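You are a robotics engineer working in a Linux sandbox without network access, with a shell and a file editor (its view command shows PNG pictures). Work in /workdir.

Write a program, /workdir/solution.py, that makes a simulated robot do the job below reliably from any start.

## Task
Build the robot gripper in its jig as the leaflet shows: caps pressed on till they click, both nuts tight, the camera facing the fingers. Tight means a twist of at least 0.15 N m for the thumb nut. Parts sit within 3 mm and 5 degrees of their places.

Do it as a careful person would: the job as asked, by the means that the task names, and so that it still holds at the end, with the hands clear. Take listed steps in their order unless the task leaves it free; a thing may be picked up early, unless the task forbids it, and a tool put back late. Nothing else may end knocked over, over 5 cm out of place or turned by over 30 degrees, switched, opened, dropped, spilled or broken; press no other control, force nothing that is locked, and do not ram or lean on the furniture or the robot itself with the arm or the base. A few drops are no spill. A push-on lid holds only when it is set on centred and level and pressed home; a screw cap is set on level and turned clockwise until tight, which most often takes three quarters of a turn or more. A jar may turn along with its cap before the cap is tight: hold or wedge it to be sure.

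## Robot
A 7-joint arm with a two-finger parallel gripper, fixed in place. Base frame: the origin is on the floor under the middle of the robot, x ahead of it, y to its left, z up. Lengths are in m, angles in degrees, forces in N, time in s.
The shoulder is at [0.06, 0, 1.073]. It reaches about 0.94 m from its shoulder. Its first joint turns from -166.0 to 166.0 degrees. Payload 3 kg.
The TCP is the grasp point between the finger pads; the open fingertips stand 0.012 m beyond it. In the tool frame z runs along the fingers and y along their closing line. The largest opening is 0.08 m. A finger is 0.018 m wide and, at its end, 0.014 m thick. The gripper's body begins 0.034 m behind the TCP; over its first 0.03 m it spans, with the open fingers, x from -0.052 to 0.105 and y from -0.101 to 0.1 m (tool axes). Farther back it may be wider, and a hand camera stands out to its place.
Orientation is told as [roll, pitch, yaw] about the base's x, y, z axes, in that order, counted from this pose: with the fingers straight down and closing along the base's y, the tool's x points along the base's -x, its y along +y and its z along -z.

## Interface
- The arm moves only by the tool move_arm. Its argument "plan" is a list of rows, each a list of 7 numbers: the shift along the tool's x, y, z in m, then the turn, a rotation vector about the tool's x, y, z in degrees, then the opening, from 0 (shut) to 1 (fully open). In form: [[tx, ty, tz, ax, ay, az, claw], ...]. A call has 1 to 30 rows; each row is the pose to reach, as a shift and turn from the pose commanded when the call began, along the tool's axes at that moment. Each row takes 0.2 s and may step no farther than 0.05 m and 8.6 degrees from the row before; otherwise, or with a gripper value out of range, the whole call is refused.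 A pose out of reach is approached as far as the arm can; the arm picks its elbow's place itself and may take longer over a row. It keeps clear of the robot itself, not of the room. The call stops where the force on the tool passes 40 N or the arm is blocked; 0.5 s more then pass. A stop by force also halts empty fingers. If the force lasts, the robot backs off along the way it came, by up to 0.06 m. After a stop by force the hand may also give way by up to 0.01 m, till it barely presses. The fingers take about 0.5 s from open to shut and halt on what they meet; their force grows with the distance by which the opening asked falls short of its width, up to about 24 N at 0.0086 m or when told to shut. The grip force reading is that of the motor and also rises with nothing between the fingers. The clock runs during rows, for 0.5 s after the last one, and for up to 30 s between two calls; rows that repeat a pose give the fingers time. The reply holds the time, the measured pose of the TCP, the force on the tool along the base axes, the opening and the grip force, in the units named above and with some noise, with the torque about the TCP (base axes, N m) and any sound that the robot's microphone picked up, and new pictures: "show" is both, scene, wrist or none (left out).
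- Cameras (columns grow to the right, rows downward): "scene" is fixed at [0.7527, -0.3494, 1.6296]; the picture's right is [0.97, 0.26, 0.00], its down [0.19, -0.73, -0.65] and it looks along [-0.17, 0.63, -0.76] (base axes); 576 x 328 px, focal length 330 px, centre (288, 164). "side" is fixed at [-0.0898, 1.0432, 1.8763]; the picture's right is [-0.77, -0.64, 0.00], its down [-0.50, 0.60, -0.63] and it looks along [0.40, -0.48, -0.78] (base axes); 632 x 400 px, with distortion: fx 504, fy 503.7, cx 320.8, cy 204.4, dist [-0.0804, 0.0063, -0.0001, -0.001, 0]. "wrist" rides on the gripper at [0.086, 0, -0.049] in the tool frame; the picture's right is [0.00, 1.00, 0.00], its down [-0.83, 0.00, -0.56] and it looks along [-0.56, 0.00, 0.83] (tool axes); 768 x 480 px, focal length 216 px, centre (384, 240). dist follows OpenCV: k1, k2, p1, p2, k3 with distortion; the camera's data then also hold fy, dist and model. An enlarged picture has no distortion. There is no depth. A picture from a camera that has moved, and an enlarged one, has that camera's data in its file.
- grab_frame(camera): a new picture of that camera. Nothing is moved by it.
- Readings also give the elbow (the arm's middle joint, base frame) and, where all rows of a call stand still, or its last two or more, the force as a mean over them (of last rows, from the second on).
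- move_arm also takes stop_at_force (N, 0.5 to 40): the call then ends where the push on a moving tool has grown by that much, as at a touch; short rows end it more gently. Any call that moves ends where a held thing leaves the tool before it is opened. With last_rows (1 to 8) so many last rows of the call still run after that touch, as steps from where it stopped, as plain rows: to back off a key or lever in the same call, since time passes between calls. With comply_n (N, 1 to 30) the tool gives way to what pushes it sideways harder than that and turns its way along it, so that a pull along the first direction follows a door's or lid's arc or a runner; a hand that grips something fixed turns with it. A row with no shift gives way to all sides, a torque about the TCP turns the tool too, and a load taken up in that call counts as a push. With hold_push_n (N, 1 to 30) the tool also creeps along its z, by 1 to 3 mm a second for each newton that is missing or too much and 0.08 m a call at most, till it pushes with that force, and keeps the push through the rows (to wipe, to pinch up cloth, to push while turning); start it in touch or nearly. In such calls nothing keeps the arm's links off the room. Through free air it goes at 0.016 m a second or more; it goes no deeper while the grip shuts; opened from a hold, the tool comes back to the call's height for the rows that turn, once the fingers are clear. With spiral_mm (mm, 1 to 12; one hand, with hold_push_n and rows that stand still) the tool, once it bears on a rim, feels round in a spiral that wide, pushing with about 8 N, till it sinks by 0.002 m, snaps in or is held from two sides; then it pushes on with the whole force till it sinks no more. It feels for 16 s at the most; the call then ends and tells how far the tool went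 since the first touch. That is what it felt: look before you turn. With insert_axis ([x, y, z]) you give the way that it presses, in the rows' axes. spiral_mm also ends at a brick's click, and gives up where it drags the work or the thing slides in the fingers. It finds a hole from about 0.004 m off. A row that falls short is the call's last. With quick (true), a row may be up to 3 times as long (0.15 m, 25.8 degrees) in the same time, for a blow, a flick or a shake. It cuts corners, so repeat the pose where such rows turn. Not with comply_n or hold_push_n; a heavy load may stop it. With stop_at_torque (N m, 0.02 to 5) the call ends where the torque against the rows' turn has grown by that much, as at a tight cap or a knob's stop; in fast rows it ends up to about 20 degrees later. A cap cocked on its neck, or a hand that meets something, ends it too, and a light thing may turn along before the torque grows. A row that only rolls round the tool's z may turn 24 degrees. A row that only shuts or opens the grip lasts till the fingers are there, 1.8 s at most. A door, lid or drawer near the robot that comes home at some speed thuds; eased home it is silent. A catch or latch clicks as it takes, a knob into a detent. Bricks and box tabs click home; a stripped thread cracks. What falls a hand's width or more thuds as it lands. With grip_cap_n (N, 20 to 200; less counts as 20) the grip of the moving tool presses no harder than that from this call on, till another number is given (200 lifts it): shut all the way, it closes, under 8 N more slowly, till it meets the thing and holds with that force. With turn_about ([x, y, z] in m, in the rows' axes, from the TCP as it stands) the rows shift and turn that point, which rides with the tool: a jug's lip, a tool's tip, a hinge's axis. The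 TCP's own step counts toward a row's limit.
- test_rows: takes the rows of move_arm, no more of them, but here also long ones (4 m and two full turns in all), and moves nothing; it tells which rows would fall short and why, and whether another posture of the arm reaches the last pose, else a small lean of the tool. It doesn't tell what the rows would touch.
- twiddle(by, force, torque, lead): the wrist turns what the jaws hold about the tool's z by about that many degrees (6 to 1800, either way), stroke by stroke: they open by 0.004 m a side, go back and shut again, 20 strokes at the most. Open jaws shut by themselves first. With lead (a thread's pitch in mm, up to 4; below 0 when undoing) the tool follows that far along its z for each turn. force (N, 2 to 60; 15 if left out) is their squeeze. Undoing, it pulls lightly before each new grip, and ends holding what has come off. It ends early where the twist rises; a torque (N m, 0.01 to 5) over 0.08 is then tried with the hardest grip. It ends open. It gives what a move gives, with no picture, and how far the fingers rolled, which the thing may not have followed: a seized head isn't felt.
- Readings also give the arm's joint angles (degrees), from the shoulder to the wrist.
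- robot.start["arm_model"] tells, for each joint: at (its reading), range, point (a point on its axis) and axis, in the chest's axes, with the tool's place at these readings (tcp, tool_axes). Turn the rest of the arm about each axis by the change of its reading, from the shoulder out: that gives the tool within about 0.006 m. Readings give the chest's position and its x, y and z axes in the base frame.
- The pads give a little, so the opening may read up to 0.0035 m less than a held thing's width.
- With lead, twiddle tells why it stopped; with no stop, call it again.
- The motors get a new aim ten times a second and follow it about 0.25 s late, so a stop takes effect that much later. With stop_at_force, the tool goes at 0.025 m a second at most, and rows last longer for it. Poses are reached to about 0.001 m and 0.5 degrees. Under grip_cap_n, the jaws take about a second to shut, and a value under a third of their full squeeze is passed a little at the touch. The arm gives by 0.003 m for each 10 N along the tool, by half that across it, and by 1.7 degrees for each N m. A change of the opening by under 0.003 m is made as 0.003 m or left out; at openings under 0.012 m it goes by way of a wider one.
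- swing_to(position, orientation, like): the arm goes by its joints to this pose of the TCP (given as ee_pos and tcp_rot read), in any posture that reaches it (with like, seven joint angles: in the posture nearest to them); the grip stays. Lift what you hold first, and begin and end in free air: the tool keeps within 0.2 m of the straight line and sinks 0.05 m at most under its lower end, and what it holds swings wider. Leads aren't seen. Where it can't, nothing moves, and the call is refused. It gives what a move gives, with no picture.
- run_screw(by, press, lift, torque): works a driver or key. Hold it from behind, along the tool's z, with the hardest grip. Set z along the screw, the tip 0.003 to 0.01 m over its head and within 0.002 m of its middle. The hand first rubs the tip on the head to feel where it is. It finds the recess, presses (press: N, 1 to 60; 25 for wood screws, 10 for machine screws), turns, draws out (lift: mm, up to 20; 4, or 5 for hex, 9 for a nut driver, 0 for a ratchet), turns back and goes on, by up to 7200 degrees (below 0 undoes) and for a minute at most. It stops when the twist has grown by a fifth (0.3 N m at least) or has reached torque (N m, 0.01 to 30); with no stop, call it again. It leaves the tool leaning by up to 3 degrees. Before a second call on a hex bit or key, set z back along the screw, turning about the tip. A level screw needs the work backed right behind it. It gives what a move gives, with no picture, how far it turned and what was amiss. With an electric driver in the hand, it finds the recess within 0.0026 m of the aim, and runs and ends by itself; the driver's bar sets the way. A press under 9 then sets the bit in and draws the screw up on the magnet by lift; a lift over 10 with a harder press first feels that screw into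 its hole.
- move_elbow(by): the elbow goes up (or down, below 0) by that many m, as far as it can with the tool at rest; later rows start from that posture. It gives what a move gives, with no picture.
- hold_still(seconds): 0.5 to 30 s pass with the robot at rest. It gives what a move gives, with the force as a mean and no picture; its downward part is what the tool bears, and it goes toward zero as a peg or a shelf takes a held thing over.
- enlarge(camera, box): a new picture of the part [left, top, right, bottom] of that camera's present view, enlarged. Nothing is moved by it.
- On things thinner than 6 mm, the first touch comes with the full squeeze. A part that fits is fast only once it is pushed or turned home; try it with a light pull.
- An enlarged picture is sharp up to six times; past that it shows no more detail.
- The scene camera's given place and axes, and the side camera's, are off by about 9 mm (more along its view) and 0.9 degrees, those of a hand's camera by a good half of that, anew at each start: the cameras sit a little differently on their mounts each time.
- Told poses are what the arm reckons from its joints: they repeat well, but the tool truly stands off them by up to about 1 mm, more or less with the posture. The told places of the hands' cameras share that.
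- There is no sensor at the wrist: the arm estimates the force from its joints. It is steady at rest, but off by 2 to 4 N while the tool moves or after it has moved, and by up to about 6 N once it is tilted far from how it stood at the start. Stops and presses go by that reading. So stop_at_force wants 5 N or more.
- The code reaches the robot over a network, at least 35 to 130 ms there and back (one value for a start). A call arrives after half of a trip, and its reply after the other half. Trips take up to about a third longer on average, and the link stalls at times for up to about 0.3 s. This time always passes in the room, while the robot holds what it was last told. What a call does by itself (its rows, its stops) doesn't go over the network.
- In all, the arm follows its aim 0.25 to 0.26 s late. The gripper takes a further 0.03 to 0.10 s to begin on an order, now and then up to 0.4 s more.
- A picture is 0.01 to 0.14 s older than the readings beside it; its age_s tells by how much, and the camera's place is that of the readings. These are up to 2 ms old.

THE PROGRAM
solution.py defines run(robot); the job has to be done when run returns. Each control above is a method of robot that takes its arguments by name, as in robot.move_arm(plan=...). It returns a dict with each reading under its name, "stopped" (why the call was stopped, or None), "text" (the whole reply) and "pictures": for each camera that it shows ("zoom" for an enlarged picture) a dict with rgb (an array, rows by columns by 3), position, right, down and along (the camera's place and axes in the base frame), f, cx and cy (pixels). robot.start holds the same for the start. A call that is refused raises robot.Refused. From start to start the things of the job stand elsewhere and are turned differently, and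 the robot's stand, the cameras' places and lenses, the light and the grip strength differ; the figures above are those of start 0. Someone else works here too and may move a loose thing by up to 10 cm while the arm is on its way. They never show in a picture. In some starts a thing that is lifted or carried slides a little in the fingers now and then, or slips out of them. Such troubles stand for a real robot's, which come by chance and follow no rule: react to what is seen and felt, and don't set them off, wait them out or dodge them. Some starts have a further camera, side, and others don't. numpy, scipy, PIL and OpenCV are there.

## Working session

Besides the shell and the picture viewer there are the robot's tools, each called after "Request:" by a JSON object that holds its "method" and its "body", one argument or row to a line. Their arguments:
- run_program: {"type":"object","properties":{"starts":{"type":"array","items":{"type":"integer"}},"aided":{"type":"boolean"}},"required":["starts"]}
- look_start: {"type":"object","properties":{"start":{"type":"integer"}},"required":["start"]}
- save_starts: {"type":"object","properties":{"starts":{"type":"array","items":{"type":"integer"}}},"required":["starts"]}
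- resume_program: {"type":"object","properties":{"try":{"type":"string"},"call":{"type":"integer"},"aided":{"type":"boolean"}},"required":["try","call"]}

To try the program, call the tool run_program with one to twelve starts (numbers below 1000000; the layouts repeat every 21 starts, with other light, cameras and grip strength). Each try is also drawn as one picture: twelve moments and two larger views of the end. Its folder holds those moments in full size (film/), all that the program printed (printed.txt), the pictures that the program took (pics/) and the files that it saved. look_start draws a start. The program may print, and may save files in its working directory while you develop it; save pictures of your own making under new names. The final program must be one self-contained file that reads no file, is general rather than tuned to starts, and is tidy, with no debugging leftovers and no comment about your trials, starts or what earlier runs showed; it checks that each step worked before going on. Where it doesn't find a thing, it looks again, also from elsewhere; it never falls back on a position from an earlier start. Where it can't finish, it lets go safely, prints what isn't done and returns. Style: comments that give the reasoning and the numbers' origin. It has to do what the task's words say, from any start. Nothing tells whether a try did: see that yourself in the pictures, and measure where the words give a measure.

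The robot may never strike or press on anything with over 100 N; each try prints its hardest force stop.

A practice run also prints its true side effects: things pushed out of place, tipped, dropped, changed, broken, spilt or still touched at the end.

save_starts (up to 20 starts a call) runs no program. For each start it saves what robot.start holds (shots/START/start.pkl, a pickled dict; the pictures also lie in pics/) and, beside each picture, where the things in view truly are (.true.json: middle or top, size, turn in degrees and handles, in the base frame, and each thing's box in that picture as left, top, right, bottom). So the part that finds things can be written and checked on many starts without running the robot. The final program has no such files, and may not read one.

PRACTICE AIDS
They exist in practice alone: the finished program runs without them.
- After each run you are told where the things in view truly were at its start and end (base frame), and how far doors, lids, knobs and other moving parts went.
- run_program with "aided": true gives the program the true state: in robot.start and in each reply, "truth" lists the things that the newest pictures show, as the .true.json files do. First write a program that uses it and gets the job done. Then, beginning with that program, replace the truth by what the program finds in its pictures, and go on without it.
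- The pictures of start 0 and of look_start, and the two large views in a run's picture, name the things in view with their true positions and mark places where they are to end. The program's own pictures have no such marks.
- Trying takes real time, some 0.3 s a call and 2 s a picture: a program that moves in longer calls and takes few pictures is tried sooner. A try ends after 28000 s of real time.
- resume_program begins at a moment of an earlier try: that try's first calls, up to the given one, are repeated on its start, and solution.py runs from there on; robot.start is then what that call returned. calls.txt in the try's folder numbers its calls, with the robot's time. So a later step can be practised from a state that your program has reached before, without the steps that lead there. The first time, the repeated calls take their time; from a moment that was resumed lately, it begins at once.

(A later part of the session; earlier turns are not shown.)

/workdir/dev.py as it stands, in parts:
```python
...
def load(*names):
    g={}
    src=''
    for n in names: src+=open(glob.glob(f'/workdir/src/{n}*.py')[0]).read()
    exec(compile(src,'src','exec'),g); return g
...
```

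```bash
cd /workdir && cat src/85_build.py src/65_grasp.py
```

```text
# ---------------------------------------------------------------- building the gripper

def sits(kind, T, seat):
    """Is a part at pose T in its seat? The limits stay inside the task's 3 mm and 5 degrees."""
    off = inv(seat) @ T
    if np.linalg.norm(apply(off, kind.middle) - kind.middle) > 2.5:
        return False
    if not kind.period:                      # a pin or stud keeps it straight; a picture tells its tilt only roughly
        return tilt_of(off) < 10
    return tilt_of(off) < 4.5 and abs(wrap(yaw_of(off), kind.period)) < 4.5


class Builder(Hand):
    """Fetches each part in the leaflet's order, sets it in its seat and checks it."""

    fast = False                             # did the last cap click, or the last nut stand its twist?

    def build(self):
        bench = self.bench
        bench.set_up()
        bench.find_fixtures()
        for picture in bench.survey():
            bench.review(picture)
        for step in STEPS:
            self.do(step)

    def do(self, step):
        bench, self.doubt = self.bench, 0.0
        for attempt in range(16):
            part = (attempt < 6 and self.shut_in()) or self.next_part(step)
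            try:
                if not self.pick(part):
                    self.doubt += 1.0
                elif part.kind is not step.kind or self.grasp.turn is None or not self.insert(step):
                    self.put_down()
                elif self.check(step):
                    if step.catch and not self.fast:
                        raise GiveUp(f"the {step.name} is in its place but can't be made fast")
                    bench.built.append(step)
                    bench.forget(*(other for other in bench.loose if other.kind not in bench.needed()))
                    return
            except Lost:
                self.recover()
        raise GiveUp(f"the {step.name} couldn't be fitted")

    def shut_in(self):
        """A part that is to be moved now, since the growing gripper would leave no room to take it in its turn."""
        bench = self.bench
        for part in bench.loose:
            if part.score > SURE and np.linalg.norm(middle_of(part) - bench.jig[:3, 3]) < 280:
                before = STEPS[:max(k for k, step in enumerate(STEPS) if step.kind is part.kind)]
                now, then = (self.choose(part, bench.things(least=np.inf, steps=steps)) for steps in (None, before))
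                if not then or now and then.cost > max(now.cost + 2, 7) + self.doubt:
                    first = self.first_for(part)
                    if first:
                        return first
        return None

    def next_part(self, step):
        """The nearest part for a step that can be got at, or else a part that lies in the way of one."""
        bench, seat = self.bench, (self.bench.jig @ step.seat)[:3, 3]
        for last in (False, True):
            parts = sorted((part for part in bench.loose if part.kind is step.kind),
                           key=lambda part: (part.score < SURE, np.linalg.norm(middle_of(part) - seat)))
            first = next(filter(self.choose, parts), None) or next(filter(None, map(self.first_for, parts)), None)
            if first:
                return first
            bench.forget(*parts)
            if last or not bench.search(step.kind):
                raise GiveUp(f"no {step.kind.name} " + ("can be got hold of" if parts else "was found"))

    def insert(self, step):
        """True once the held part is in its seat and let go; False if it is still held and has to be taken anew."""
        arm, bench, kind, grasp = self.arm, self.bench, self.kind, self.grasp
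        planned, relief = bench.jig @ step.seat @ grasp.turn, Relief(bench.jig, bench.things())
        for attempt in range(4):
            picture = self.carry(shifted(planned, z=step.entry + 18)) and self.look_at_held(
                apply(planned, kind.shape.corners), around(apply(planned, grasp.hold.middle), 25))
            tool = inv(self.held) if self.slid(inv(grasp.tool)) else grasp.tool
            room = roomiest(relief, planned @ tool, grasp.hold.width, step.slide + 1)
            if not picture or not room or tilt_of(planned @ tool @ DOWN) > (7 if step.catch else 12):
                return False
            seen = bench.measure(picture, [(kind.shape, arm.T @ self.held)])
            seat = seat_among(step, seen) @ grasp.turn
            if self.lower(step, seat, max(room[2], step.catch), attempt > 0):
                break
            arm.feel(shifted(seat, z=step.entry + 6) @ inv(self.held), 3, 15)
            self.still_held()
        else:
            return False
        if step.catch:
            self.fast = (self.press if kind is CAP else self.tighten)(seat, room[1])
        else:
            if kind is PAD:
                self.centre(seen[None] @ step.seat)
            self.let_go(room[1])
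        arm.go(shifted(arm.T, z=apply(seat, grasp.hold.middle)[2] + 58 - arm.T[2, 3]), 10)
        return True

    def lower(self, step, seat, gap, feel_round):
        """Lowers the held part to `gap` mm over its seat. False if it stands on something higher up."""
        arm, home = self.arm, seat @ inv(self.held)
        for height, stride, force in ((step.entry + 9, 2, TOUCH), (step.entry + 2.5, 2, TOUCH), (gap - 1, 1.2, 8)):
            arm.feel(shifted(home, z=height), stride, force)
            self.still_held()
        if feel_round and arm.T[2, 3] - home[2, 3] > gap + 2.5:
            arm.follow([arm.T] * 3, hold_push_n=8, spiral_mm=3)
            self.still_held()
        return arm.T[2, 3] - home[2, 3] < gap + 2.5

    def centre(self, place):
        """Draws a finger, which has some 3 degrees of play on its pins, to its place by the pad that is now in it."""
        off = place[:3, 3] - (self.arm.T @ self.held)[:3, 3]
        if np.linalg.norm(off[:2]) > 1.2:
            self.arm.feel(shifted(self.arm.T, *off[:2]), 1, 8)

    def upright_over(self, seat, height):
        """The tool's pose on a seat's axis with the fingertips so high over it, turned as it is now."""
        return tool_pose(*seat[:2, 3], seat[2, 3] + height + TIP, yaw_of(self.arm.T @ DOWN))

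    def press(self, seat, opening):
        """Presses a cap on, which takes about 20 N, if need be again with the shut fingertips. True if it clicks."""
        arm = self.arm
        arm.clicked = False
        arm.feel(shifted(arm.T, z=-10), 0.7, 26)
        self.let_go(opening)
        for force in (28, 34, 38):
            if not arm.clicked:
                arm.grip(0)
                arm.feel(self.upright_over(seat, 0), 0.8, force)
                arm.go(self.upright_over(seat, 20), 4)
        return arm.clicked

    def tighten(self, seat, opening):
        """Screws a nut down its six turns. True once it has twice stood a twist well over the 0.15 N m asked."""
        arm, hold = self.arm, self.grasp.hold
        wound, turned, stood = arm.last_joint, 0, 0
        for _ in range(10):                  # a call makes about three turns
            if not turned:                   # let go, the nut settles level on its stud
                arm.grip(opening)
                arm.feel(self.upright_over(seat, hold.middle[2] - hold.depth + 5), 1, TOUCH)
                arm.grip(0)
                arm.feel(shifted(arm.T, z=-1.5), 1, TOUCH)
            turned += arm.screw(1800, torque=0.25)
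            stood = stood + 1 if "torque asked for" in arm.stopped else 0
            if stood == 2 and turned < 1000:             # it binds too soon, so it is cocked and has to come off
                arm.screw(-turned - 180)
                arm.feel(shifted(arm.T, z=-10), 1, TOUCH)
                turned = stood = 0
            if stood == 2 or turned > 5000:
                break
        self.kind = None
        arm.grip(hold.width + 10)
        clear = shifted(arm.T, z=25)
        arm.follow([shifted(arm.T, z=z) for z in range(5, 26, 5)]
                   + [clear @ pose(yaw=yaw) for yaw in np.linspace(0, wound - arm.last_joint, 16)])      # unwinds
        return stood == 2

    def check(self, step):
        """Looks whether a part sits in its seat. If it doesn't, it is noted where it lies, as a loose part."""
        arm, bench, kind = self.arm, self.bench, step.kind
        nominal = bench.jig @ step.seat
        picture = arm.look(np.r_[apply(nominal, kind.shape.corners), around(apply(nominal, kind.middle), 40)])
        seat = seat_among(step, bench.measure(picture, [(kind.shape, nominal)]))
        view, middle, blockers = inv(picture.camera), apply(seat, kind.middle), picture.blockers(bench.things())
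        sights = [(picture, kind.shape, lambda x: view @ about(middle, twist(x)) @ seat, blockers)]
        fit = max((Fit(sights, [1, 1, 4, 2, 2, 3 * bool(kind.period)], start=[0, 0, z, 0, 0, 0])
                   for z in range(0, 13, 3)), key=lambda fit: fit.count)
        T = about(middle, twist(fit.x)) @ seat
        if fit.support > FOUND and sits(kind, T, seat):
            return True
        part = bench.inspect(kind, middle, [seat, T])
        if part and sits(kind, part.T, seat):
            bench.forget(part)
            return True
        if not part and fit.support > 0.45 and sits(kind, T, seat):      # faint, but where it was felt to go home
            return True
        if not part:
            bench.search(kind, middle)
        return False

    def withdraw(self):
        """Leaves the bench with empty jaws, well above the work."""
        arm = self.arm
        if self.kind:
            try:
                self.put_down()
            except (GiveUp, Lost):
                arm.feel(shifted(arm.T, z=TABLE - arm.T[2, 3]), 4, TOUCH)
                arm.grip(arm.width + 8)
        arm.go(shifted(arm.T, z=max(TABLE + 320 - arm.T[2, 3], 0)), 15)


def run(robot):
    builder = Builder(robot)
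    try:
        builder.build()
    except (GiveUp, robot.Refused) as reason:
        print("Stopped:", reason)
    builder.withdraw()
    left = [step.name for step in STEPS if step not in builder.bench.built]
    print("Not done: " + ", ".join(left) if left else "The gripper is built.")
# A grasp: the hold, the tool's pose in the part's axes, the way back from there, its cost, the opening that it comes
# with and, if it suits the part's seat, the turn of the part in that seat.
Grasp = collections.namedtuple("Grasp", "hold tool back cost opening turn", defaults=(0, None))


def raised(up):
    """The shortest turn that takes the direction `up` to the vertical."""
    return twist([0, 0, 0, *Rotation.align_vectors([[0, 0, 1]], [up])[0].as_rotvec(degrees=True)])


def pinches(kind, up):
    """Holds on whatever stands out on either side of a fallen part, where that lies well within the pads' friction."""
    holds = []
    for yaw in range(0, 180, 15):
        axes = pose(*kind.centroid) @ inv(raised(up)) @ pose(yaw=yaw)
        points = apply(inv(axes), kind.shape.points)
        points = points[(np.abs(points[:, 0]) < 7) & (points[:, 2] > points[:, 2].min() + 4)]
        a, b = (points[out > out.max() - 0.7].mean(0) for out in (-points[:, 1], points[:, 1]))
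        x, width, z = np.abs(b - a)
        if width < 70 and math.hypot(x, z) < 0.45 * width:
            closings = tuple(axes[:3, 1]), tuple(-axes[:3, 1])
            holds.append(Hold(tuple(apply(axes, (a + b) / 2)), (x + z) / 2 + 2, closings, width, 7, 0))
    return holds


@functools.lru_cache(maxsize=64)
def grasps(kind, up=(0.0, 0.0, 1.0), pitches=(0, 8, 15, -15, 30, -30, 45)):
    """All ways of putting the tool on the holds of a part in whose axes `up` points up.

    The hand can set a part down with up to 45 degrees of pitch, so for a fallen part it leans toward the part's top.
    """
    out = []
    for hold in kind.holds + (pinches(kind, up) if up[2] < 0.9 else []):
        depths = [(hold.depth, 0)] if up[2] > 0.98 else [(hold.depth + 2.5, 0), (hold.depth, 0.5), (hold.depth / 2, 2)]
        for closing in hold.closings:
            lean = math.degrees(math.asin(min(abs(np.dot(closing, up)), 1)))
            if lean > 25:
                continue
            axes, side = pose(*hold.middle), np.cross(closing, up) / np.linalg.norm(np.cross(closing, up))
            axes[:3, :3] = np.transpose([side, closing, np.cross(side, closing)])
            for pitch, (depth, shy), aside in itertools.product(pitches, depths, {0, -hold.leeway, hold.leeway, 6, 8}):
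                if abs(aside) > hold.leeway and (pitch < 45 or up[2] > 0.98):
                    continue
                # A pitched fingertip meets the part with its low corner, so that corner goes toward the middle.
                corner = math.copysign(8.8, pitch)
                x = corner * (1 - abs(pitch) / 45) + aside
                tool = axes @ tool_pose(x, 0, -depth, 0, pitch) @ pose(corner, 0, -TIP)
                cost = hold.cost + shy + abs(pitch) / 8 + 0.7 * abs(aside) + lean / 5
                out.append(Grasp(hold, tool, axes[:3, 2], cost + max(tilt_of(tool @ DOWN) - 47, 0) / 3))
    return out


# The gap between each finger and the part, the room kept round the fingers, and the cost of having no more.
ROOMS = ((5.0, 5.0, 0.0), (4.0, 2.5, 0.6), (3.0, 1.5, 1.4), (2.2, 0.9, 3.0))


def roomiest(relief, T, width, slide=0.0, own=None):
    """(cost, opening, rise) of the roomiest way to stand at T with open jaws, raised by `slide` at most; or None.

    own: the shape of the part between the jaws and the tool's pose in its axes, if that has to be missed too.
    """
    if not in_reach(T):
        return None
    options = []
    for gap, margin, cost in ROOMS:
        points = hand_points(width + 2.4, width + 2 * gap, margin)
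        rise = max(relief.arm_rise(T, points), 0.0)
        if rise <= slide and not (own and own[0].contains(apply(own[1], points[points[:, 2] > -40]), 0.3).any()):
            options.append((cost + 0.5 * rise + abs(unpack(T)[5] - 30) / 150, width + 2 * gap, rise))
            if rise == 0:
                break
    return min(options, default=None)


def suited_grasps(relief, step):
    """The upright grasps that leave the hand room at a step's seat."""
    out, rooms, seat = [], {}, relief.jig @ step.seat
    for grasp in grasps(step.kind, pitches=(0,)):
        options = []
        for yaw in range(0, 360, step.kind.period or 10):
            T = seat @ pose(yaw=yaw) @ grasp.tool
            key = grasp.hold, tuple(np.rint(T[:2].ravel() * 20))
            if key not in rooms:
                rooms[key] = roomiest(relief, T, grasp.hold.width, step.slide)
            if rooms[key]:
                options.append((rooms[key][0], yaw))
        if options:
            out.append(grasp._replace(cost=grasp.cost + min(options)[0], turn=pose(yaw=min(options)[1])))
    return out


def best_grasp(relief, kind, T, options, doubt=0.0):
    """The best of these grasps for a part at pose T, with its opening and whole cost; None if none has room.

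    doubt: a random cost of up to so much on each, so that a grasp that has failed isn't chosen again and again.
    """
    best = None
    for cost, grasp in sorted(((grasp.cost + doubt * CHANCE.random(), grasp) for grasp in options), key=lambda o: o[0]):
        if best and cost >= best.cost:
            break
        room = roomiest(relief, T @ grasp.tool, grasp.hold.width, own=(kind.shape, grasp.tool))
        if room and (not best or cost + room[0] < best.cost):
            best = grasp._replace(opening=room[1], cost=cost + room[0])
    return best


def standing(kind, T):
    """A part that is turned as in T, standing on the origin."""
    return shifted(T, *-apply(T, kind.middle)[:2], -apply(T, kind.shape.corners)[:, 2].min())


def settled(kind, T):
    """How a part comes to rest that is let go gently at T: it tips for as long as that lowers its centroid."""
    for step in (4, 1, 0.25):
        tips = [twist([0, 0, 0, *axis]) for axis in np.r_[np.zeros((1, 3)), level(ring(0, 0, step, 72), 0)]]
        while k := np.argmin([((kind.centroid - kind.shape.corners) @ (tip @ T)[2, :3]).max() + 1e-3 * bool(j)
                              for j, tip in enumerate(tips)]):
            T = tips[k] @ T
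    return standing(kind, T)


def stances(kind, tool, suited):
    """(pose, pose once settled, grasps for then) for letting go of a part held at `tool` in its axes, best first.

    The hand turns it toward upright by leaning; a rolled hand can push it on by about as much again as it opens.
    """
    def free(grasp):
        hand = hand_points(grasp.hold.width + 2.4, grasp.hold.width + 4.4, 0.9)
        return (apply(rest @ grasp.tool, hand)[:, 2].min() > -5
                and not kind.shape.contains(apply(grasp.tool, hand), 0.3).any())

    lean, out = lean_of(tool @ DOWN), []
    angle = float(np.linalg.norm(lean))
    axis = -lean / max(angle, 1)
    for tilt in {max(angle - hand, 0) for hand in (50, 45, 36, 27, 22, 10, 0)}:
        push = min(angle - tilt, 25) * abs(axis @ tool[:3, 0])
        rest = settled(kind, twist([0, 0, 0, *axis * max(tilt - push, 0)]))
        again = suited if tilt_of(rest) < 10 else grasps(kind, tuple(rest[2, :3].round(2)))
        again = list(itertools.islice(filter(free, sorted(again, key=lambda grasp: grasp.cost)), 60))
        if again:
            cost = again[0].cost + tilt_of(rest) / 10 + abs(tilt - tilt_of(rest)) / 20
            out.append((cost, standing(kind, twist([0, 0, 0, *axis * tilt])), rest, again))
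    return [stance[1:] for stance in sorted(out, key=lambda stance: stance[0])]


def resting_place(jig, things, kind, tool, width, here, suited):
    """(pose, opening, drop) for setting down a part, held at `tool` in its axes, so that it is better to take anew.

    The hand can lean most at the table's edge, where it may hang below the top.
    """
    relief, crowd = Relief(jig, things), Relief(jig, things, 45)
    spots = apply(jig, level(np.mgrid[-510:511:30, -170:191:20].reshape(2, -1).T, 0))
    spots = spots[np.abs(np.linalg.norm(spots[:, :2] - SHOULDER[:2], axis=1) - 590) < 160]
    distances = np.linalg.norm(spots[:, :2] - here[:2], axis=1)
    for stance, rest, again in stances(kind, tool, suited):
        room = max(15, apply(stance, kind.shape.corners)[:, 2].max() * (tilt_of(stance) > 3))     # to fall over in
        drop = 1 if kind.middle[2] >= 20 else 6 if tilt_of(stance) < 20 else 10       # a tall part would topple
        free, best = Relief(jig, things, room), None
        for k, yaw in itertools.product(np.argsort(distances), range(0, 360, 20)):
            if best and distances[k] / 100 > best[0] - again[0].cost - 0.8:
                break
            T = pose(*spots[k], yaw) @ stance
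            edge = apply(inv(jig) @ T, kind.shape.corners)[:, 1].min() - BENCH[0, 1]
            if edge < room or free.rise(T, kind.body[::3]) > 0.5:
                continue
            down = roomiest(relief, T @ tool, width, drop)
            grasp = down and best_grasp(relief, kind, pose(*spots[k], yaw) @ rest, again)
            if grasp:
                cost = down[0] + grasp.cost + distances[k] / 100 + max(60 - edge, 0) / 30
                cost += 2.5 * (crowd.rise(T, kind.body[::3]) > 0.5)      # it might be in another part's way
                if not best or cost < best[0]:
                    best = cost, T, *down[1:]
        if best:
            return best[1:]
    return None


def drag_plan(jig, things, kind, T):
    """(tool pose, shift) for drawing a part, with the shut fingertips on its top, to where it can be grasped; or None.

    The pads hold better on a part than the part does on the table, so it follows them wherever they press on it.
    """
    relief, wide, own = Relief(jig, things), Relief(jig, things, 3), Relief(jig, [(kind.shape, T)])
    middle, hand, spots, tools, plans = apply(T, kind.middle), hand_points(0, 0, 0.0), [], [], []
    grid = level(np.mgrid[-70:71:2, -70:71:2].reshape(2, -1).T + middle[:2], jig[2, 3])
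    tops = own.depths(np.eye(4), grid[:, None] + level(ring(0, 0, 2.5, 6), 0))
    costs = np.linalg.norm((grid - middle)[:, :2], axis=1) / 14 - tops[:, 0] / 20        # central and high is best
    for k in sorted(np.flatnonzero((tops.min(1) > 3) & (np.ptp(tops, axis=1) < 1)), key=costs.item):
        if all(np.linalg.norm(grid[k] - spot) > 13 for spot in spots):
            spots.append(grid[k])
            for yaw, pitch in itertools.product(range(0, 360, 15), (0, 15, 30, 45)):
                tool = tool_pose(*(grid[k] + (0, 0, tops[k, 0])), yaw, pitch) @ pose(5.8 * bool(pitch), 0, -TIP)
                if in_reach(tool) and own.rise(tool, hand) < 4 and wide.arm_rise(tool, hand) < -1.5:
                    tools.append((costs[k] + pitch / 15, tool))
    tools.sort(key=lambda rated: rated[0])
    options = grasps(kind, tuple(T[2, :3].round(2)))
    for length in (40, 70, 100, 140):
        for shift in ring(0, 0, length, 16):
            stages, end = np.linspace(0, shift, length // 10 + 1)[1:], shifted(T, *shift)
            if (apply(inv(jig) @ end, kind.shape.corners)[:, 1].min() < BENCH[0, 1] + 30
                    or any(wide.rise(shifted(T, *stage), kind.body) > 1.5 for stage in stages)):
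                continue
            clear = ((cost, tool) for cost, tool in tools if in_reach(shifted(tool, *shift))
                     and all(wide.arm_rise(shifted(tool, *stage), hand) < -1.5 for stage in stages))
            cost, tool = next(clear, (0, None))
            grasp = tool is not None and best_grasp(relief, kind, end, options)
            if grasp:
                plans.append((cost + grasp.cost + length / 30, tool, shift))
        if plans and min(plan[0] for plan in plans) < 7:
            break
    return min(plans, key=lambda plan: plan[0])[1:] if plans else None
```

```bash
cd /workdir && ls; cat lg.sh; cat mk.py; cat devwrap.py | head -120; ls probes
```

```text
build.sh
cal.pkl
cal0.npy
cal_a.py
dev.py
devwrap.py
devwrap_v1.py
jigs.pkl
lg.sh
lib0.py
meas.py
mk.py
mont.py
pfit.pkl
pfit.py
pics
pmodels.py
probes
r1.py
rf.py
runs
shots
solution.py
src
src_030
src_031
src_033
src_v1
start0
t1.py
t10.py
t11.py
t12.py
t13.py
t14.py
t15.py
t16.py
t17.py
t18.py
t19.py
t2.py
t20.py
t21.py
t22.py
t23.py
t24.py
t25.py
t26.py
t27.py
t3.py
t30.py
t31.py
t32.py
t33.py
t34.py
t35.py
t36.py
t37.py
t38.py
t39.py
t4.py
t40.py
t41.py
t5.py
t6.py
t7.py
t8.py
t9.py
truth.py
v
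#!/bin/bash
# lg.sh run [from call] [to call]
awk -v a=${2:-0} -v b=${3:-99999} '{n=substr($1,2)+0; if(substr($1,1,1)!="[" || (n>=a && n<=b)) print}' runs/$1*/log.txt | grep -vE 'look f=|< review|SAVED' | sed -E 's/ J \[[^]]*\]//; s/\{.stop_at_force.: ([0-9.]+)\}/sf\1/; s/ cpu [0-9.]+//; s/ +/ /g; s/move_arm/mv/; s/the force on the tool changed by as much as was asked/force/' | cut -c1-${W:-170}
"""mk.py [until] [run call [statefile]] [+probe.py] -> dev solution.py"""
import sys,glob,base64,zlib,ast,pickle
extra=[a[1:] for a in sys.argv if a.startswith('+')]; a=[x for x in sys.argv if not x.startswith('+')]
until=int(a[1]) if len(a)>1 else 99
res=None
if len(a)>3:
    d=glob.glob(f'/workdir/runs/{a[2]}*')[0]
    st=pickle.load(open(f'{d}/{a[4]}.pkl' if len(a)>4 else f'{d}/s{int(a[3]):03d}.pkl','rb'))
    if isinstance(st,tuple): st=st[-1]
    res=(int(a[3]),base64.b64encode(zlib.compress(pickle.dumps(st))).decode())
src=''.join(open(f).read() for f in sorted(glob.glob('/workdir/src/[0-8]*.py')))
src+=f'\n_UNTIL={until}\n_RESUME={res!r}\n'+open('/workdir/devwrap.py').read()+''.join(open(f).read() for f in extra)
ast.parse(src); open('/workdir/solution.py','w').write(src); print(len(src.splitlines()),'lines')


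# ================================================================ DEV ONLY
import pickle as _pk, time as _tm, base64 as _b64, traceback as _tb, zlib as _zl
np.set_printoptions(suppress=True, linewidth=200, precision=2)
_LOG = open('log.txt', 'w'); _S = dict(calls=0, pics=0, t0=_tm.time(), pic=None, builder=None)
def _log(*a):
    print('[%d %.0f]' % (_S['calls'], _tm.time() - _S['t0']), *a, file=_LOG); _LOG.flush()
class _Robot:
    def __init__(s, r): s._r = r; s.start = r.start; s.Refused = r.Refused
    def __getattr__(s, n):
        f = getattr(s._r, n)
        def g(**k):
            _S['calls'] += 1
            r = f(**k)
            if n not in ('enlarge', 'grab_frame'):
                extra = {a: b for a, b in r.items() if a not in ('clock','ee_pos','tcp_rot','wrist_force','moment','width','finger_force','joint angles','elbow','chest position','chest axes','text','pictures','stopped','truth','mean force') and b is not None and not a.startswith(('joints allow','stopped in'))}
                _log('   ', n, len(k.get('plan', ())), {a: b for a, b in k.items() if a != 'plan'} or '', 't%.0f' % r['clock'], np.array(r['ee_pos']) * 1000, np.array(r['tcp_rot']), 'F', np.array(r['wrist_force']), 'w%.1f' % (r['width'] * 1000), 'g%.0f' % r['finger_force'], 'J', np.array(r['joint angles']).round().astype(int), 'STOP ' + str(r['stopped']).split('; the commanded')[0] if r.get('stopped') else '', extra or '')
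                if n != 'move_arm' or 'spiral_mm' in k or 'click' in r['text'] or 'thud' in r['text']: _log('      TEXT', r['text'][:900].replace('\n', ' | '))
            return r
        return g
_look = Arm.look
def _look2(s, points=None):
    p = _look(s, points); p.n = _S['calls']; _S['pic'] = p
    _pk.dump((dict(rgb=cv2.imencode('.png', p.rgb)[1], f=p.f, cx=p.cx + .5, cy=p.cy + .5), p.tool, s.mount, p.width, _state(_S['builder'])), open('p%03d.pkl' % p.n, 'wb'))
    _log('    look f=%.0f' % p.f); return p
Arm.look = _look2
_fit = Fit.__init__
def _fit2(s, *a, **k):
    _fit(s, *a, **k); _S.setdefault('fits', []).append(s)
Fit.__init__ = _fit2
def _draw(name, fits):
    p = _S['pic']; im = (255 * (p.rgb[..., ::-1] / 255.) ** 0.6).astype(np.uint8).copy()
    for f in fits:
        for e, place in getattr(f, 'seen', []):
            if e.picture is not p: continue
            T = place(f.x); uv = p.pixels(apply(T, e.points)); ok = (e.weight > 0) & (np.abs(e.misses(T)) < 0.3)
            for (u, v), o in zip(np.rint(uv).astype(int), ok):
                if 0 <= u < im.shape[1] and 0 <= v < im.shape[0]: im[v, u] = (0, 255, 0) if o else (0, 0, 255)
    cv2.putText(im, name, (4, 14), 0, 0.5, (0, 255, 255), 1)
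    cv2.imwrite('o%03d_%s.jpg' % (p.n, name.split()[0]), im, [1, 92])
def _fmt(v):
    if isinstance(v, np.ndarray) and v.shape == (4, 4):
        be = _S['builder'].bench
        U = inv(be.jig) @ v if be.jig is not None else v
        return str(np.r_[U[:3, 3], yaw_of(U), tilt_of(U)].round(1))
    if isinstance(v, np.ndarray) and v.shape == (3,):
        be = _S['builder'].bench
        return str((apply(inv(be.jig), v) if be.jig is not None else v).round(1))
    if isinstance(v, Loose): return '%s %.2f %s' % (v.kind.name, v.score, _fmt(v.T))
    if isinstance(v, Grasp): return 'grasp(hold %s w%s tool %s lean %.0f open %.1f cost %.1f turn %s)' % (v.hold.middle, v.hold.width, np.r_[v.tool[:3, 3], yaw_of(v.tool @ DOWN)].round(1), tilt_of(v.tool @ DOWN), v.opening, v.cost, None if v.turn is None else round(yaw_of(v.turn)))
    if isinstance(v, (Step, Kind)): return v.name
    if isinstance(v, tuple): return '(' + ', '.join(_fmt(x) for x in v) + ')'
    if isinstance(v, (list, dict, Picture)): return '.'
    if isinstance(v, float): return '%.2f' % v
    return str(v) if len(str(v)) < 80 else '.'
def _trace(cls, name, fits=0, pre=False, quiet=False):
    f = getattr(cls, name) if cls else globals()[name]
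    def g(*a, **k):
        s = a[0]; args = a[1:] if cls else [x for x in a if isinstance(x, (Kind, Step))]
        if pre: _log('>', name, *[_fmt(x) for x in args])
        n0 = len(_S.setdefault('fits', [])); t = _tm.process_time(); pic0 = _S['pic']
        h0 = getattr(s, 'held', None)
        try: r = f(*a, **k)
        except Lost: _log('<', name, 'LOST'); raise
        if name == 'look_at_held': pv = apply(h0, s.grasp.hold.middle); _log('      HELD', s.kind.name, s.grasp.hold.middle, untwist(pose(*-pv) @ s.held @ inv(h0) @ pose(*pv)))
        if name == 'close_on': seen = inv(s.arm.T) @ a[1].T; _log('      OFF', apply(seen, a[2].hold.middle) - apply(inv(a[2].tool), a[2].hold.middle), 'width', s.arm.width)
        dt = _tm.process_time() - t
        if not quiet or dt > 3: _log('<', name, *[_fmt(x) for x in args], '->', _fmt(r), 'cpu %.1f' % dt)
        fs = _S['fits'][n0:]
        if fits:
            best = sorted(fs, key=lambda q: -q.count)
            for q in best[:fits]: _log('      fit sup %.2f share %.2f n %d x' % (q.support, q.share, q.count), q.x[:30], 'err', q.error[:6])
            if fs and _S['pic'] is not None: _draw(name + ' ' + ' '.join(_fmt(x) for x in args)[:40], best[:1])
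        if fits or name in ('review', 'set_up', 'find_fixtures', 'search'): del _S['fits'][n0:]
        if name == 'find_fixtures': _log('      fixtures', *[_fmt(T) for _, T in s.fixtures], 'jig', np.r_[s.jig[:3, 3], yaw_of(s.jig)], 'mount', untwist(inv(s.arm.told_mount) @ s.arm.mount))
        return r
    setattr(cls, name, g) if cls else globals().__setitem__(name, g)
_KINDS = {st.kind.name: st.kind for st in STEPS}
def _state(b):
    be = b.bench; shapes = [f[0] for f in FIXTURES]
    return dict(mount=b.arm.mount, told=b.arm.told_mount, lens={k: v for k, v in b.arm.lens.items() if k in ('f', 'cx', 'cy')}, opening=b.arm.opening, jig=be.jig, T=b.arm.T, width=b.arm.width,
                fixtures=[(shapes.index(s), T) for s, T in be.fixtures], loose=[(p.score, p.kind.name, p.T) for p in be.loose], built=[STEPS.index(s) for s in be.built],
                kind=b.kind and b.kind.name, held=b.held, grasp=b.grasp and (tuple(b.grasp.hold), *b.grasp[1:]))
def _restore(b, st):
    be = b.bench; a = b.arm
    a.mount, a.told_mount, a.opening = st['mount'], st['told'], st['opening']; a.lens = dict(st['lens'], rgb=np.zeros((480, 768, 3), np.uint8))
    be.jig = st['jig']; be.fixtures = [(FIXTURES[k][0], T) for k, T in st['fixtures']]
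    be.loose = [Loose(s, _KINDS[n], T) for s, n, T in st['loose']]; be.built = [STEPS[k] for k in st['built']]
    b.kind = st['kind'] and _KINDS[st['kind']]; b.held = st['held']; b.grasp = st['grasp'] and Grasp(Hold(*st['grasp'][0]), *st['grasp'][1:])
def _save():
    b = _S['builder']
    if b.kind is None:
        _pk.dump(_state(b), open('s%03d.pkl' % _S['calls'], 'wb')); _log('SAVED', _S['calls'], 'built', len(b.bench.built))
for _n in ('set_up', 'find_fixtures', 'confirm'): _trace(Bench, _n)
_trace(Bench, 'review', quiet=True); _trace(Bench, 'travel', quiet=True)
for _n in ('inspect', 'search'): _trace(Bench, _n, pre=True)
_trace(Bench, 'refit', 2); _trace(Bench, 'measure', 1); _trace(None, 'find_pose', 3); _trace(None, 'resting_place'); _trace(None, 'drag_plan')
for _n in ('look_at_held', 'check'): _trace(Builder, _n, 1)
for _n in ('close_on', 'lower', 'next_part'): _trace(Builder, _n)
for _n in ('shut_in', 'suited', 'choose'): _trace(Builder, _n, quiet=True)
for _n in ('do', 'pick', 'put_down', 'insert', 'press', 'tighten', 'recover', 'centre', 'withdraw', 'drag'): _trace(Builder, _n, pre=True)
_sits = sits
def sits(kind, T, seat):
    off = inv(seat) @ T; r = _sits(kind, T, seat)
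    _log('      SITS', kind.name, r, apply(off, kind.middle) - kind.middle, 'yaw %.1f tilt %.1f' % (yaw_of(off), tilt_of(off))); return r
_init = Builder.__init__
def _init2(s, robot):
    if _RESUME:
        robot.start = dict(robot.start, pictures={'wrist': dict(right=[1, 0, 0], down=[0, 1, 0], along=[0, 0, 1], position=[0, 0, 0])})
    _S['builder'] = s; _init(s, robot)
    do = s.do
    def do2(step):
        if step in s.bench.built: return
        _save(); _log('      loose', '; '.join(_fmt(x) for x in s.bench.loose))
        if STEPS.index(step) >= _UNTIL: raise GiveUp('dev stop')
        return do(step)
    s.do = do2
    if _RESUME:
        _restore(s, _pk.loads(_zl.decompress(_b64.b64decode(_RESUME[1])))); _S['calls'] = _RESUME[0]
cock.py
drag.py
drop.py
finger.py
frame.py
nut1.py
nut2.py
nut3.py
push.py
scan.py
```

```bash
cd /workdir && cat t41.py; python - <<'E'
import pickle,glob
f=sorted(glob.glob('shots/*/start.pkl'))[0]
s=pickle.load(open(f,'rb'))
print(s.keys())
import pprint; pprint.pprint(s['arm_model'])
E
```

```text
import re,glob,sys,numpy as np
np.set_printoptions(suppress=True,linewidth=200,precision=1)
rows=[]
for f in sorted(glob.glob('runs/03[046]_*/log.txt')):
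    J=None; out=[]; L=open(f,errors='replace').read().splitlines(); Js=[]
    for i,l in enumerate(L):
        m=re.search(r' J \[([^]]*)\]',l)
        if m: J=np.array(m[1].split(),float); Js.append(J)
        if '< measure' in l:
            m=re.search(r'sup (\S+) .* x \[([^]]*)\]',L[i+1]); x=np.array(m[2].split()[:3],float); out.append([float(m[1]),*x,*J])
    if not out: continue
    o=np.array(out); rows.append(o)
    print(f[5:-8].ljust(12),'n',len(o),'minsup %.2f low %d'%(o[:,0].min(),(o[:,0]<.6).sum()),'max|x|',np.abs(o[:,1:4]).max(0),'J2',o[:,5].min(),o[:,5].max(),'J3',o[:,6].min(),o[:,6].max(),'cal J3',np.array([j[2] for j in Js[4:8]]))
dict_keys(['stopped', 'text', 'clock', 'ee_pos', 'tcp_rot', 'wrist_force', 'moment', 'width', 'finger_force', 'joint angles', 'elbow', 'chest position', 'chest axes', 'pictures', 'arm_model'])
{'at': [59.52, -26.52, 36.26, 149.0, 18.99, 54.48, 81.58],
 'axis': [[0.0, 0.0, 1.0],
          [-0.8618, 0.5072, 0.0],
          [-0.2265, -0.3847, 0.8948],
          [-0.9634, -0.047, -0.264],
          [0.1201, 0.8045, -0.5816],
          [-0.989, 0.1482, 0.0008],
          [-0.0009, -0.0008, -1.0]],
 'point': [[0.06, 0.0, 0.0],
           [0.06, 0.0, 0.0],
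           [-0.0116, -0.1216, 0.2828],
           [-0.0234, -0.0455, 0.3125],
           [0.0029, 0.3123, 0.1526],
           [0.0029, 0.3123, 0.1526],
           [0.0159, 0.3992, 0.0455]],
 'range': [[-164.0, 164.0],
           [-99.0, 99.0],
           [-164.0, 164.0],
           [6.0, 174.0],
           [-164.0, 164.0],
           [-33.0, 179.0],
           [-209.0, 119.0]],
 'slides': [False, False, False, False, False, False, False],
 'tcp': [0.0158, 0.3991, -0.0545],
 'tool_axes': [[-1.0, 0.0019, 0.0009],
               [0.0019, 1.0, -0.0008],
               [-0.0009, -0.0008, -1.0]]}
```

```bash
cd /workdir && cat probes/drop.py; sed -n 120,160p devwrap.py; for r in 036_start47 036_start46; do echo == $r; grep -a ' J \[' runs/$r*/log.txt | head -32 | sed -E 's/ F \[[^]]*\]//; s/ +/ /g' | cut -c1-150; done
```

```text
# ---- practice probe: lets parts fall on the way, to exercise the recovery
import random as _rd
_rng = _rd.Random(); _D = dict(armed=False, done=set(), step=None)
_carry = Builder.carry
def _carry2(s, T):
    key = len(s.bench.built)
    _D['armed'] = key not in _D['done'] and _rng.random() < 0.55
    _D['done'].add(key)
    try: return _carry(s, T)
    finally: _D['armed'] = False
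Builder.carry = _carry2
_ga = _Robot.__getattr__
def _ga2(s, n):
    g = _ga(s, n)
    if n != 'move_arm': return g
    def h(**k):
        if not _D['armed'] or len(k['plan']) < 6: return g(**k)
        _D['armed'] = False
        plan = [list(r) for r in k['plan']]; i = _rng.randrange(2, len(plan) - 1)
        plan = plan[:i + 2]
        for r in plan[i:]: r[6] = min(1, (_S['builder'].arm.width + 10) / 80)
        _log('DROP', _S['builder'].kind.name, 'row', i, 'of', len(k['plan']))
        g(plan=plan)
        r = g(plan=[[0, 0, 0, 0, 0, 0, 0.0]])
        return dict(r, stopped='the held thing left the tool')
    return h
_Robot.__getattr__ = _ga2
        _restore(s, _pk.loads(_zl.decompress(_b64.b64decode(_RESUME[1])))); _S['calls'] = _RESUME[0]
        if Builder.build is _build: s.build = lambda: [s.do(step) for step in STEPS]
_build = Builder.build
Builder.__init__ = _init2
_run = run
def run(robot):
    try: _run(_Robot(robot))
    except Exception: _log(_tb.format_exc()); print(_tb.format_exc())
    b = _S['builder']; print('built', len(b.bench.built), 'calls', _S['calls'], 'real %.0f s' % (_tm.time() - _S['t0']), 'cpu %.0f' % _tm.process_time(), 'rss', __import__('resource').getrusage(0).ru_maxrss // 1024)
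== 036_start47
[1 1] move_arm 3 t1 [ 519.6 208.3 1034.8] [-0.1 0. -0.1] w80.0 g0 J [ 22 -5 2 130 0 55 24] 
[2 2] move_arm 8 t4 [ 613. 347.2 1034.9] [ 0. 8. 32.3] w80.0 g0 J [26 25 7 88 -3 75 2] 
[3 3] move_arm 1 t5 [ 613. 347.1 1035. ] [ 0. 8. 32.3] w29.6 g0 J [26 25 7 88 -3 75 2] 
[5 12] move_arm 1 t8 [ 613. 347.1 1035. ] [ 0. 8. 32.3] w80.0 g0 J [26 25 7 88 -3 75 2] 
[7 18] move_arm 14 t12 [568.8 353.6 869.7] [ -0.1 0.1 -44.5] w80.0 g0 J [ 38 28 -3 112 2 41 78] 
[9 21] move_arm 14 t16 [569. 366.9 871.1] [ 0. 0.1 40.6] w80.0 g0 J [ 24 29 12 110 -9 42 1] 
[11 25] move_arm 14 t19 [556.5 367.8 869.2] [ -0.3 -0.1 125.9] w80.0 g0 J [ 10 31 28 112 -21 42 -76] 
[13 28] move_arm 13 t23 [552.6 356.1 870.4] [ 0.2 -0.1 -154.4] w80.0 g0 J [ -4 34 42 113 -32 45 -149] 
[15 31] move_arm 6 t25 [ 552.1 356. 1035. ] [ 0.1 -0.1 -154.4] w80.0 g0 J [ -13 19 53 108 -17 62 -158] 
[16 35] move_arm 22 t30 [ 672.7 224.2 1061.6] [ -7.5 -20.7 65.2] w80.0 g0 J [-13 12 33 114 6 37 -49] 
[17 37] move_arm 5 t32 [ 690. 207.3 1064.1] [ -0.1 -25.1 44.7] w80.0 g0 J [-12 12 31 113 10 34 -35] 
[19 41] move_arm 12 t35 [ 406. 491.2 1064.8] [ -0.1 -25. 44.6] w80.0 g0 J [ 7 0 48 128 -10 28 18] 
[21 53] move_arm 12 t41 [ 277.1 671.3 1075.3] [ 0.1 8. 44.8] w80.0 g0 J [ 44 43 45 64 -24 89 38] 
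[24 63] move_arm 14 t46 [ 475.5 474.2 1074.7] [-0.1 8.2 44.9] w80.0 g0 J [ 11 26 46 90 -18 81 15] 
[27 71] move_arm 14 t52 [ 672.4 274.7 1074. ] [ 0. 7.9 44.6] w80.0 g0 J [ -3 33 39 78 -22 84 -9] 
[30 82] move_arm 13 t59 [ 798. 69.5 1073.6] [ 0.2 7.9 45.3] w80.0 g0 J [ -6 50 29 45 -26 96 -32] 
[33 95] move_arm 22 t68 [426.9 434.4 845. ] [-0.4 1. 42. ] w51.0 g0 J [ 9 32 40 121 -32 40 30] 
[34 97] move_arm 6 t70 [381. 476.8 846.2] [ 0.4 0.2 43.4] w51.0 g0 J [ 15 32 41 120 -33 39 35] 
[36 100] move_arm 9 t73 [381. 476.7 809.4] [ 0.1 -0.3 43.4] w51.0 g0 J [ 18 36 37 120 -37 36 37] 
[37 102] move_arm 15 {'stop_at_force': 6} t76 [380. 477. 770.4] [-0.3 -0.1 42.9] w51.0 g0 J [ 22 41 32 118 -41 33 40] 
[39 106] move_arm 1 t78 [380. 477. 770.5] [-0.3 -0.1 42.9] w41.6 g45 J [ 22 41 32 118 -41 33 40] 
[40 111] move_arm 18 t82 [548.6 350.2 831. ] [ 0. 0.1 44.9] w51.7 g0 J [ 0 36 36 114 -33 40 12] 
[41 112] move_arm 1 t84 [548.5 349.7 830.8] [ 0. 0. 44.9] w0.0 g35 J [ 0 36 36 114 -33 40 12] 
[42 114] move_arm 10 t86 [548.7 349.7 910.5] [ 0. 0. 44.8] w0.0 g35 J [ -6 28 44 115 -26 47 8] 
[43 116] move_arm 12 t89 [540. 340.6 974.8] [ 0.1 8.3 65.6] w79.8 g0 J [ -8 24 49 109 -24 65 -14] 
[45 121] move_arm 20 t94 [488.8 347.3 869.6] [ 0.3 0. -26.1] w79.8 g0 J [ 6 22 32 127 -20 36 79] 
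[47 126] move_arm 22 t100 [488.3 347.5 869.6] [ 0. 0.1 83.9] w79.8 g0 J [-13 30 52 125 -36 42 -20] 
[49 131] move_arm 22 t105 [488.1 346.5 869. ] [ -0.1 -0.1 -165.8] w79.8 g0 J [ -26 44 67 123 -55 52 -120] 
[51 141] move_arm 22 t113 [501.7 356.9 877.7] [-0.2 0. 45.6] w50.8 g0 J [ -5 27 44 122 -30 41 13] 
[52 143] move_arm 8 t116 [503.5 357.8 876.7] [-0.2 -0.4 18.5] w50.8 g0 J [ -1 26 40 122 -26 40 38] 
[54 146] move_arm 9 t118 [503.7 357.5 842.6] [-0.3 -0.3 18.5] w50.8 g0 J [ 2 30 36 122 -30 37 41] 
[55 148] move_arm 15 {'stop_at_force': 6} t122 [504.1 358.6 801.9] [-0.3 -0.3 18.5] w50.8 g0 J [ 6 35 32 120 -34 34 44] 
== 036_start46
[1 1] move_arm 3 t1 [ 407.7 382.8 1034.9] [0. 0. 0.] w79.9 g0 J [ 47 -3 1 128 0 55 48] 
[2 3] move_arm 11 t4 [ 400. 453.8 1035.4] [ 0. 8. 53.2] w79.9 g0 J [ 48 10 5 110 -1 68 1] 
[3 4] move_arm 1 t5 [ 400.1 453.8 1035.4] [ 0. 8. 53.2] w30.2 g0 J [ 48 10 5 110 -1 68 1] 
[5 11] move_arm 1 t8 [ 400.1 453.8 1035.4] [ 0. 8. 53.2] w79.9 g0 J [ 48 10 5 110 -1 68 1] 
[7 19] move_arm 15 t13 [427.6 428.5 869.9] [ -0.1 0.1 -29.6] w79.9 g0 J [ 53 20 -3 124 2 36 78] 
[9 22] move_arm 14 t16 [425.6 440.5 869.8] [-0.1 -0.1 55. ] w79.9 g0 J [ 41 21 9 123 -6 36 -1] 
[11 26] move_arm 14 t20 [411.5 439.6 870.2] [ -0.1 -0.1 140.6] w79.9 g0 J [ 26 22 25 124 -15 36 -79] 
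[13 30] move_arm 13 t23 [411.3 426.3 870. ] [ -0.1 0. -139.7] w79.9 g0 J [ 12 24 38 126 -24 37 -154] 
[15 32] move_arm 6 t25 [ 410.5 426.7 1034.6] [ -0.2 0. -139.7] w79.9 g0 J [ 4 4 48 120 -4 57 -167] 
[16 36] move_arm 22 t30 [ 522.2 305.8 1060.5] [-11.2 -16.9 78.7] w79.9 g0 J [ -6 -8 39 134 16 34 -56] 
[17 38] move_arm 7 t32 [ 546.3 278.1 1065.2] [ -0.2 -25.1 45. ] w79.9 g0 J [ -8 -8 38 135 24 29 -33] 
[19 41] move_arm 12 t35 [ 266.2 562.9 1065.5] [ 0.1 -24.9 44.6] w79.9 g0 J [-21 -18 90 127 12 31 19] 
[21 54] move_arm 12 t42 [ 134.4 735.4 1075.2] [ 0. 7.7 44.8] w79.9 g0 J [-77 -53 134 46 39 98 27] 
[24 69] move_arm 14 t49 [ 331.8 544.7 1075.4] [ 0. 8.3 44.5] w79.9 g0 J [-67 -27 119 95 25 81 3] 
[27 80] move_arm 14 t55 [ 530.1 346. 1074.9] [-0.1 8. 45.2] w79.9 g0 J [-84 -24 112 102 20 78 -23] 
[30 92] move_arm 14 t62 [ 726.3 145.8 1075. ] [ 0. 8.2 44.5] w79.9 g0 J [-128 -43 122 74 30 87 -48] 
[33 103] move_arm 22 t71 [337.5 498.3 848.1] [ 0.5 0.7 94. ] w50.9 g0 J [-79 -31 140 121 32 40 -54] 
[34 105] move_arm 7 t73 [271.7 555. 846.7] [ 0.1 -0.2 102.8] w50.9 g0 J [-74 -33 143 116 31 40 -54] 
[36 108] move_arm 9 t75 [274.3 555.3 810.1] [ 0. -0.2 102.8] w50.9 g0 J [-75 -39 144 115 37 38 -58] 
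[37 111] move_arm 15 {'stop_at_force': 6} t79 [273.1 556.1 768.9] [ 0.1 0.1 102.4] w50.9 g0 J [-75 -45 144 112 44 37 -61] 
[39 114] move_arm 1 t81 [273.2 556. 768.9] [ 0.1 0.1 102.4] w41.8 g24 J [-75 -45 144 112 44 37 -61] 
[40 119] move_arm 16 t84 [331.7 466.6 846.8] [ 0.4 0. 171.1] w51.8 g0 J [ -81 -26 142 128 27 35 -130] 
[41 120] move_arm 1 t86 [331.6 466.9 847.2] [ 0.4 0. 170.9] w0.0 g19 J [ -81 -26 142 128 27 35 -130] 
[42 122] move_arm 10 t88 [332. 466.3 927. ] [ 0.4 0. 170.9] w0.0 g19 J [ -74 -15 133 128 16 43 -122] 
[43 125] move_arm 18 t93 [319.3 468.9 975.3] [ 0. 7.9 90.8] w79.9 g0 J [-58 -17 117 122 13 58 -39] 
[45 130] move_arm 20 t98 [298.2 485.9 837.3] [ 0.3 0. -1.1] w79.9 g0 J [-59 -38 124 126 50 42 32] 
[47 134] move_arm 22 t103 [299.9 485.7 837.3] [ -0.1 0.2 108.9] w79.9 g0 J [-76 -28 142 128 31 34 -66] 
[49 138] move_arm 22 t108 [297.7 486. 838. ] [ -0.1 0. -141. ] w79.9 g0 J [ -77 -27 143 128 30 34 -176] 
[51 151] move_arm 22 t118 [303.2 488.8 850.7] [-2.6 1.3 72.9] w50.9 g0 J [-53 -43 117 124 51 47 -42] 
[52 154] move_arm 17 t122 [306.3 491.6 850.3] [ -2.4 -3.7 -16.2] w50.9 g0 J [-48 -56 109 121 62 58 42] 
[54 158] move_arm 9 t125 [308.1 489.6 815.9] [ -2.2 -4.1 -16.7] w50.9 g0 J [-50 -59 113 121 66 55 41] 
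[55 160] move_arm 15 {'stop_at_force': 6} t129 [310.7 487.1 776.5] [ -2.2 -4.2 -16.7] w50.9 g0 J [-53 -62 118 119 69 52 40] 
```

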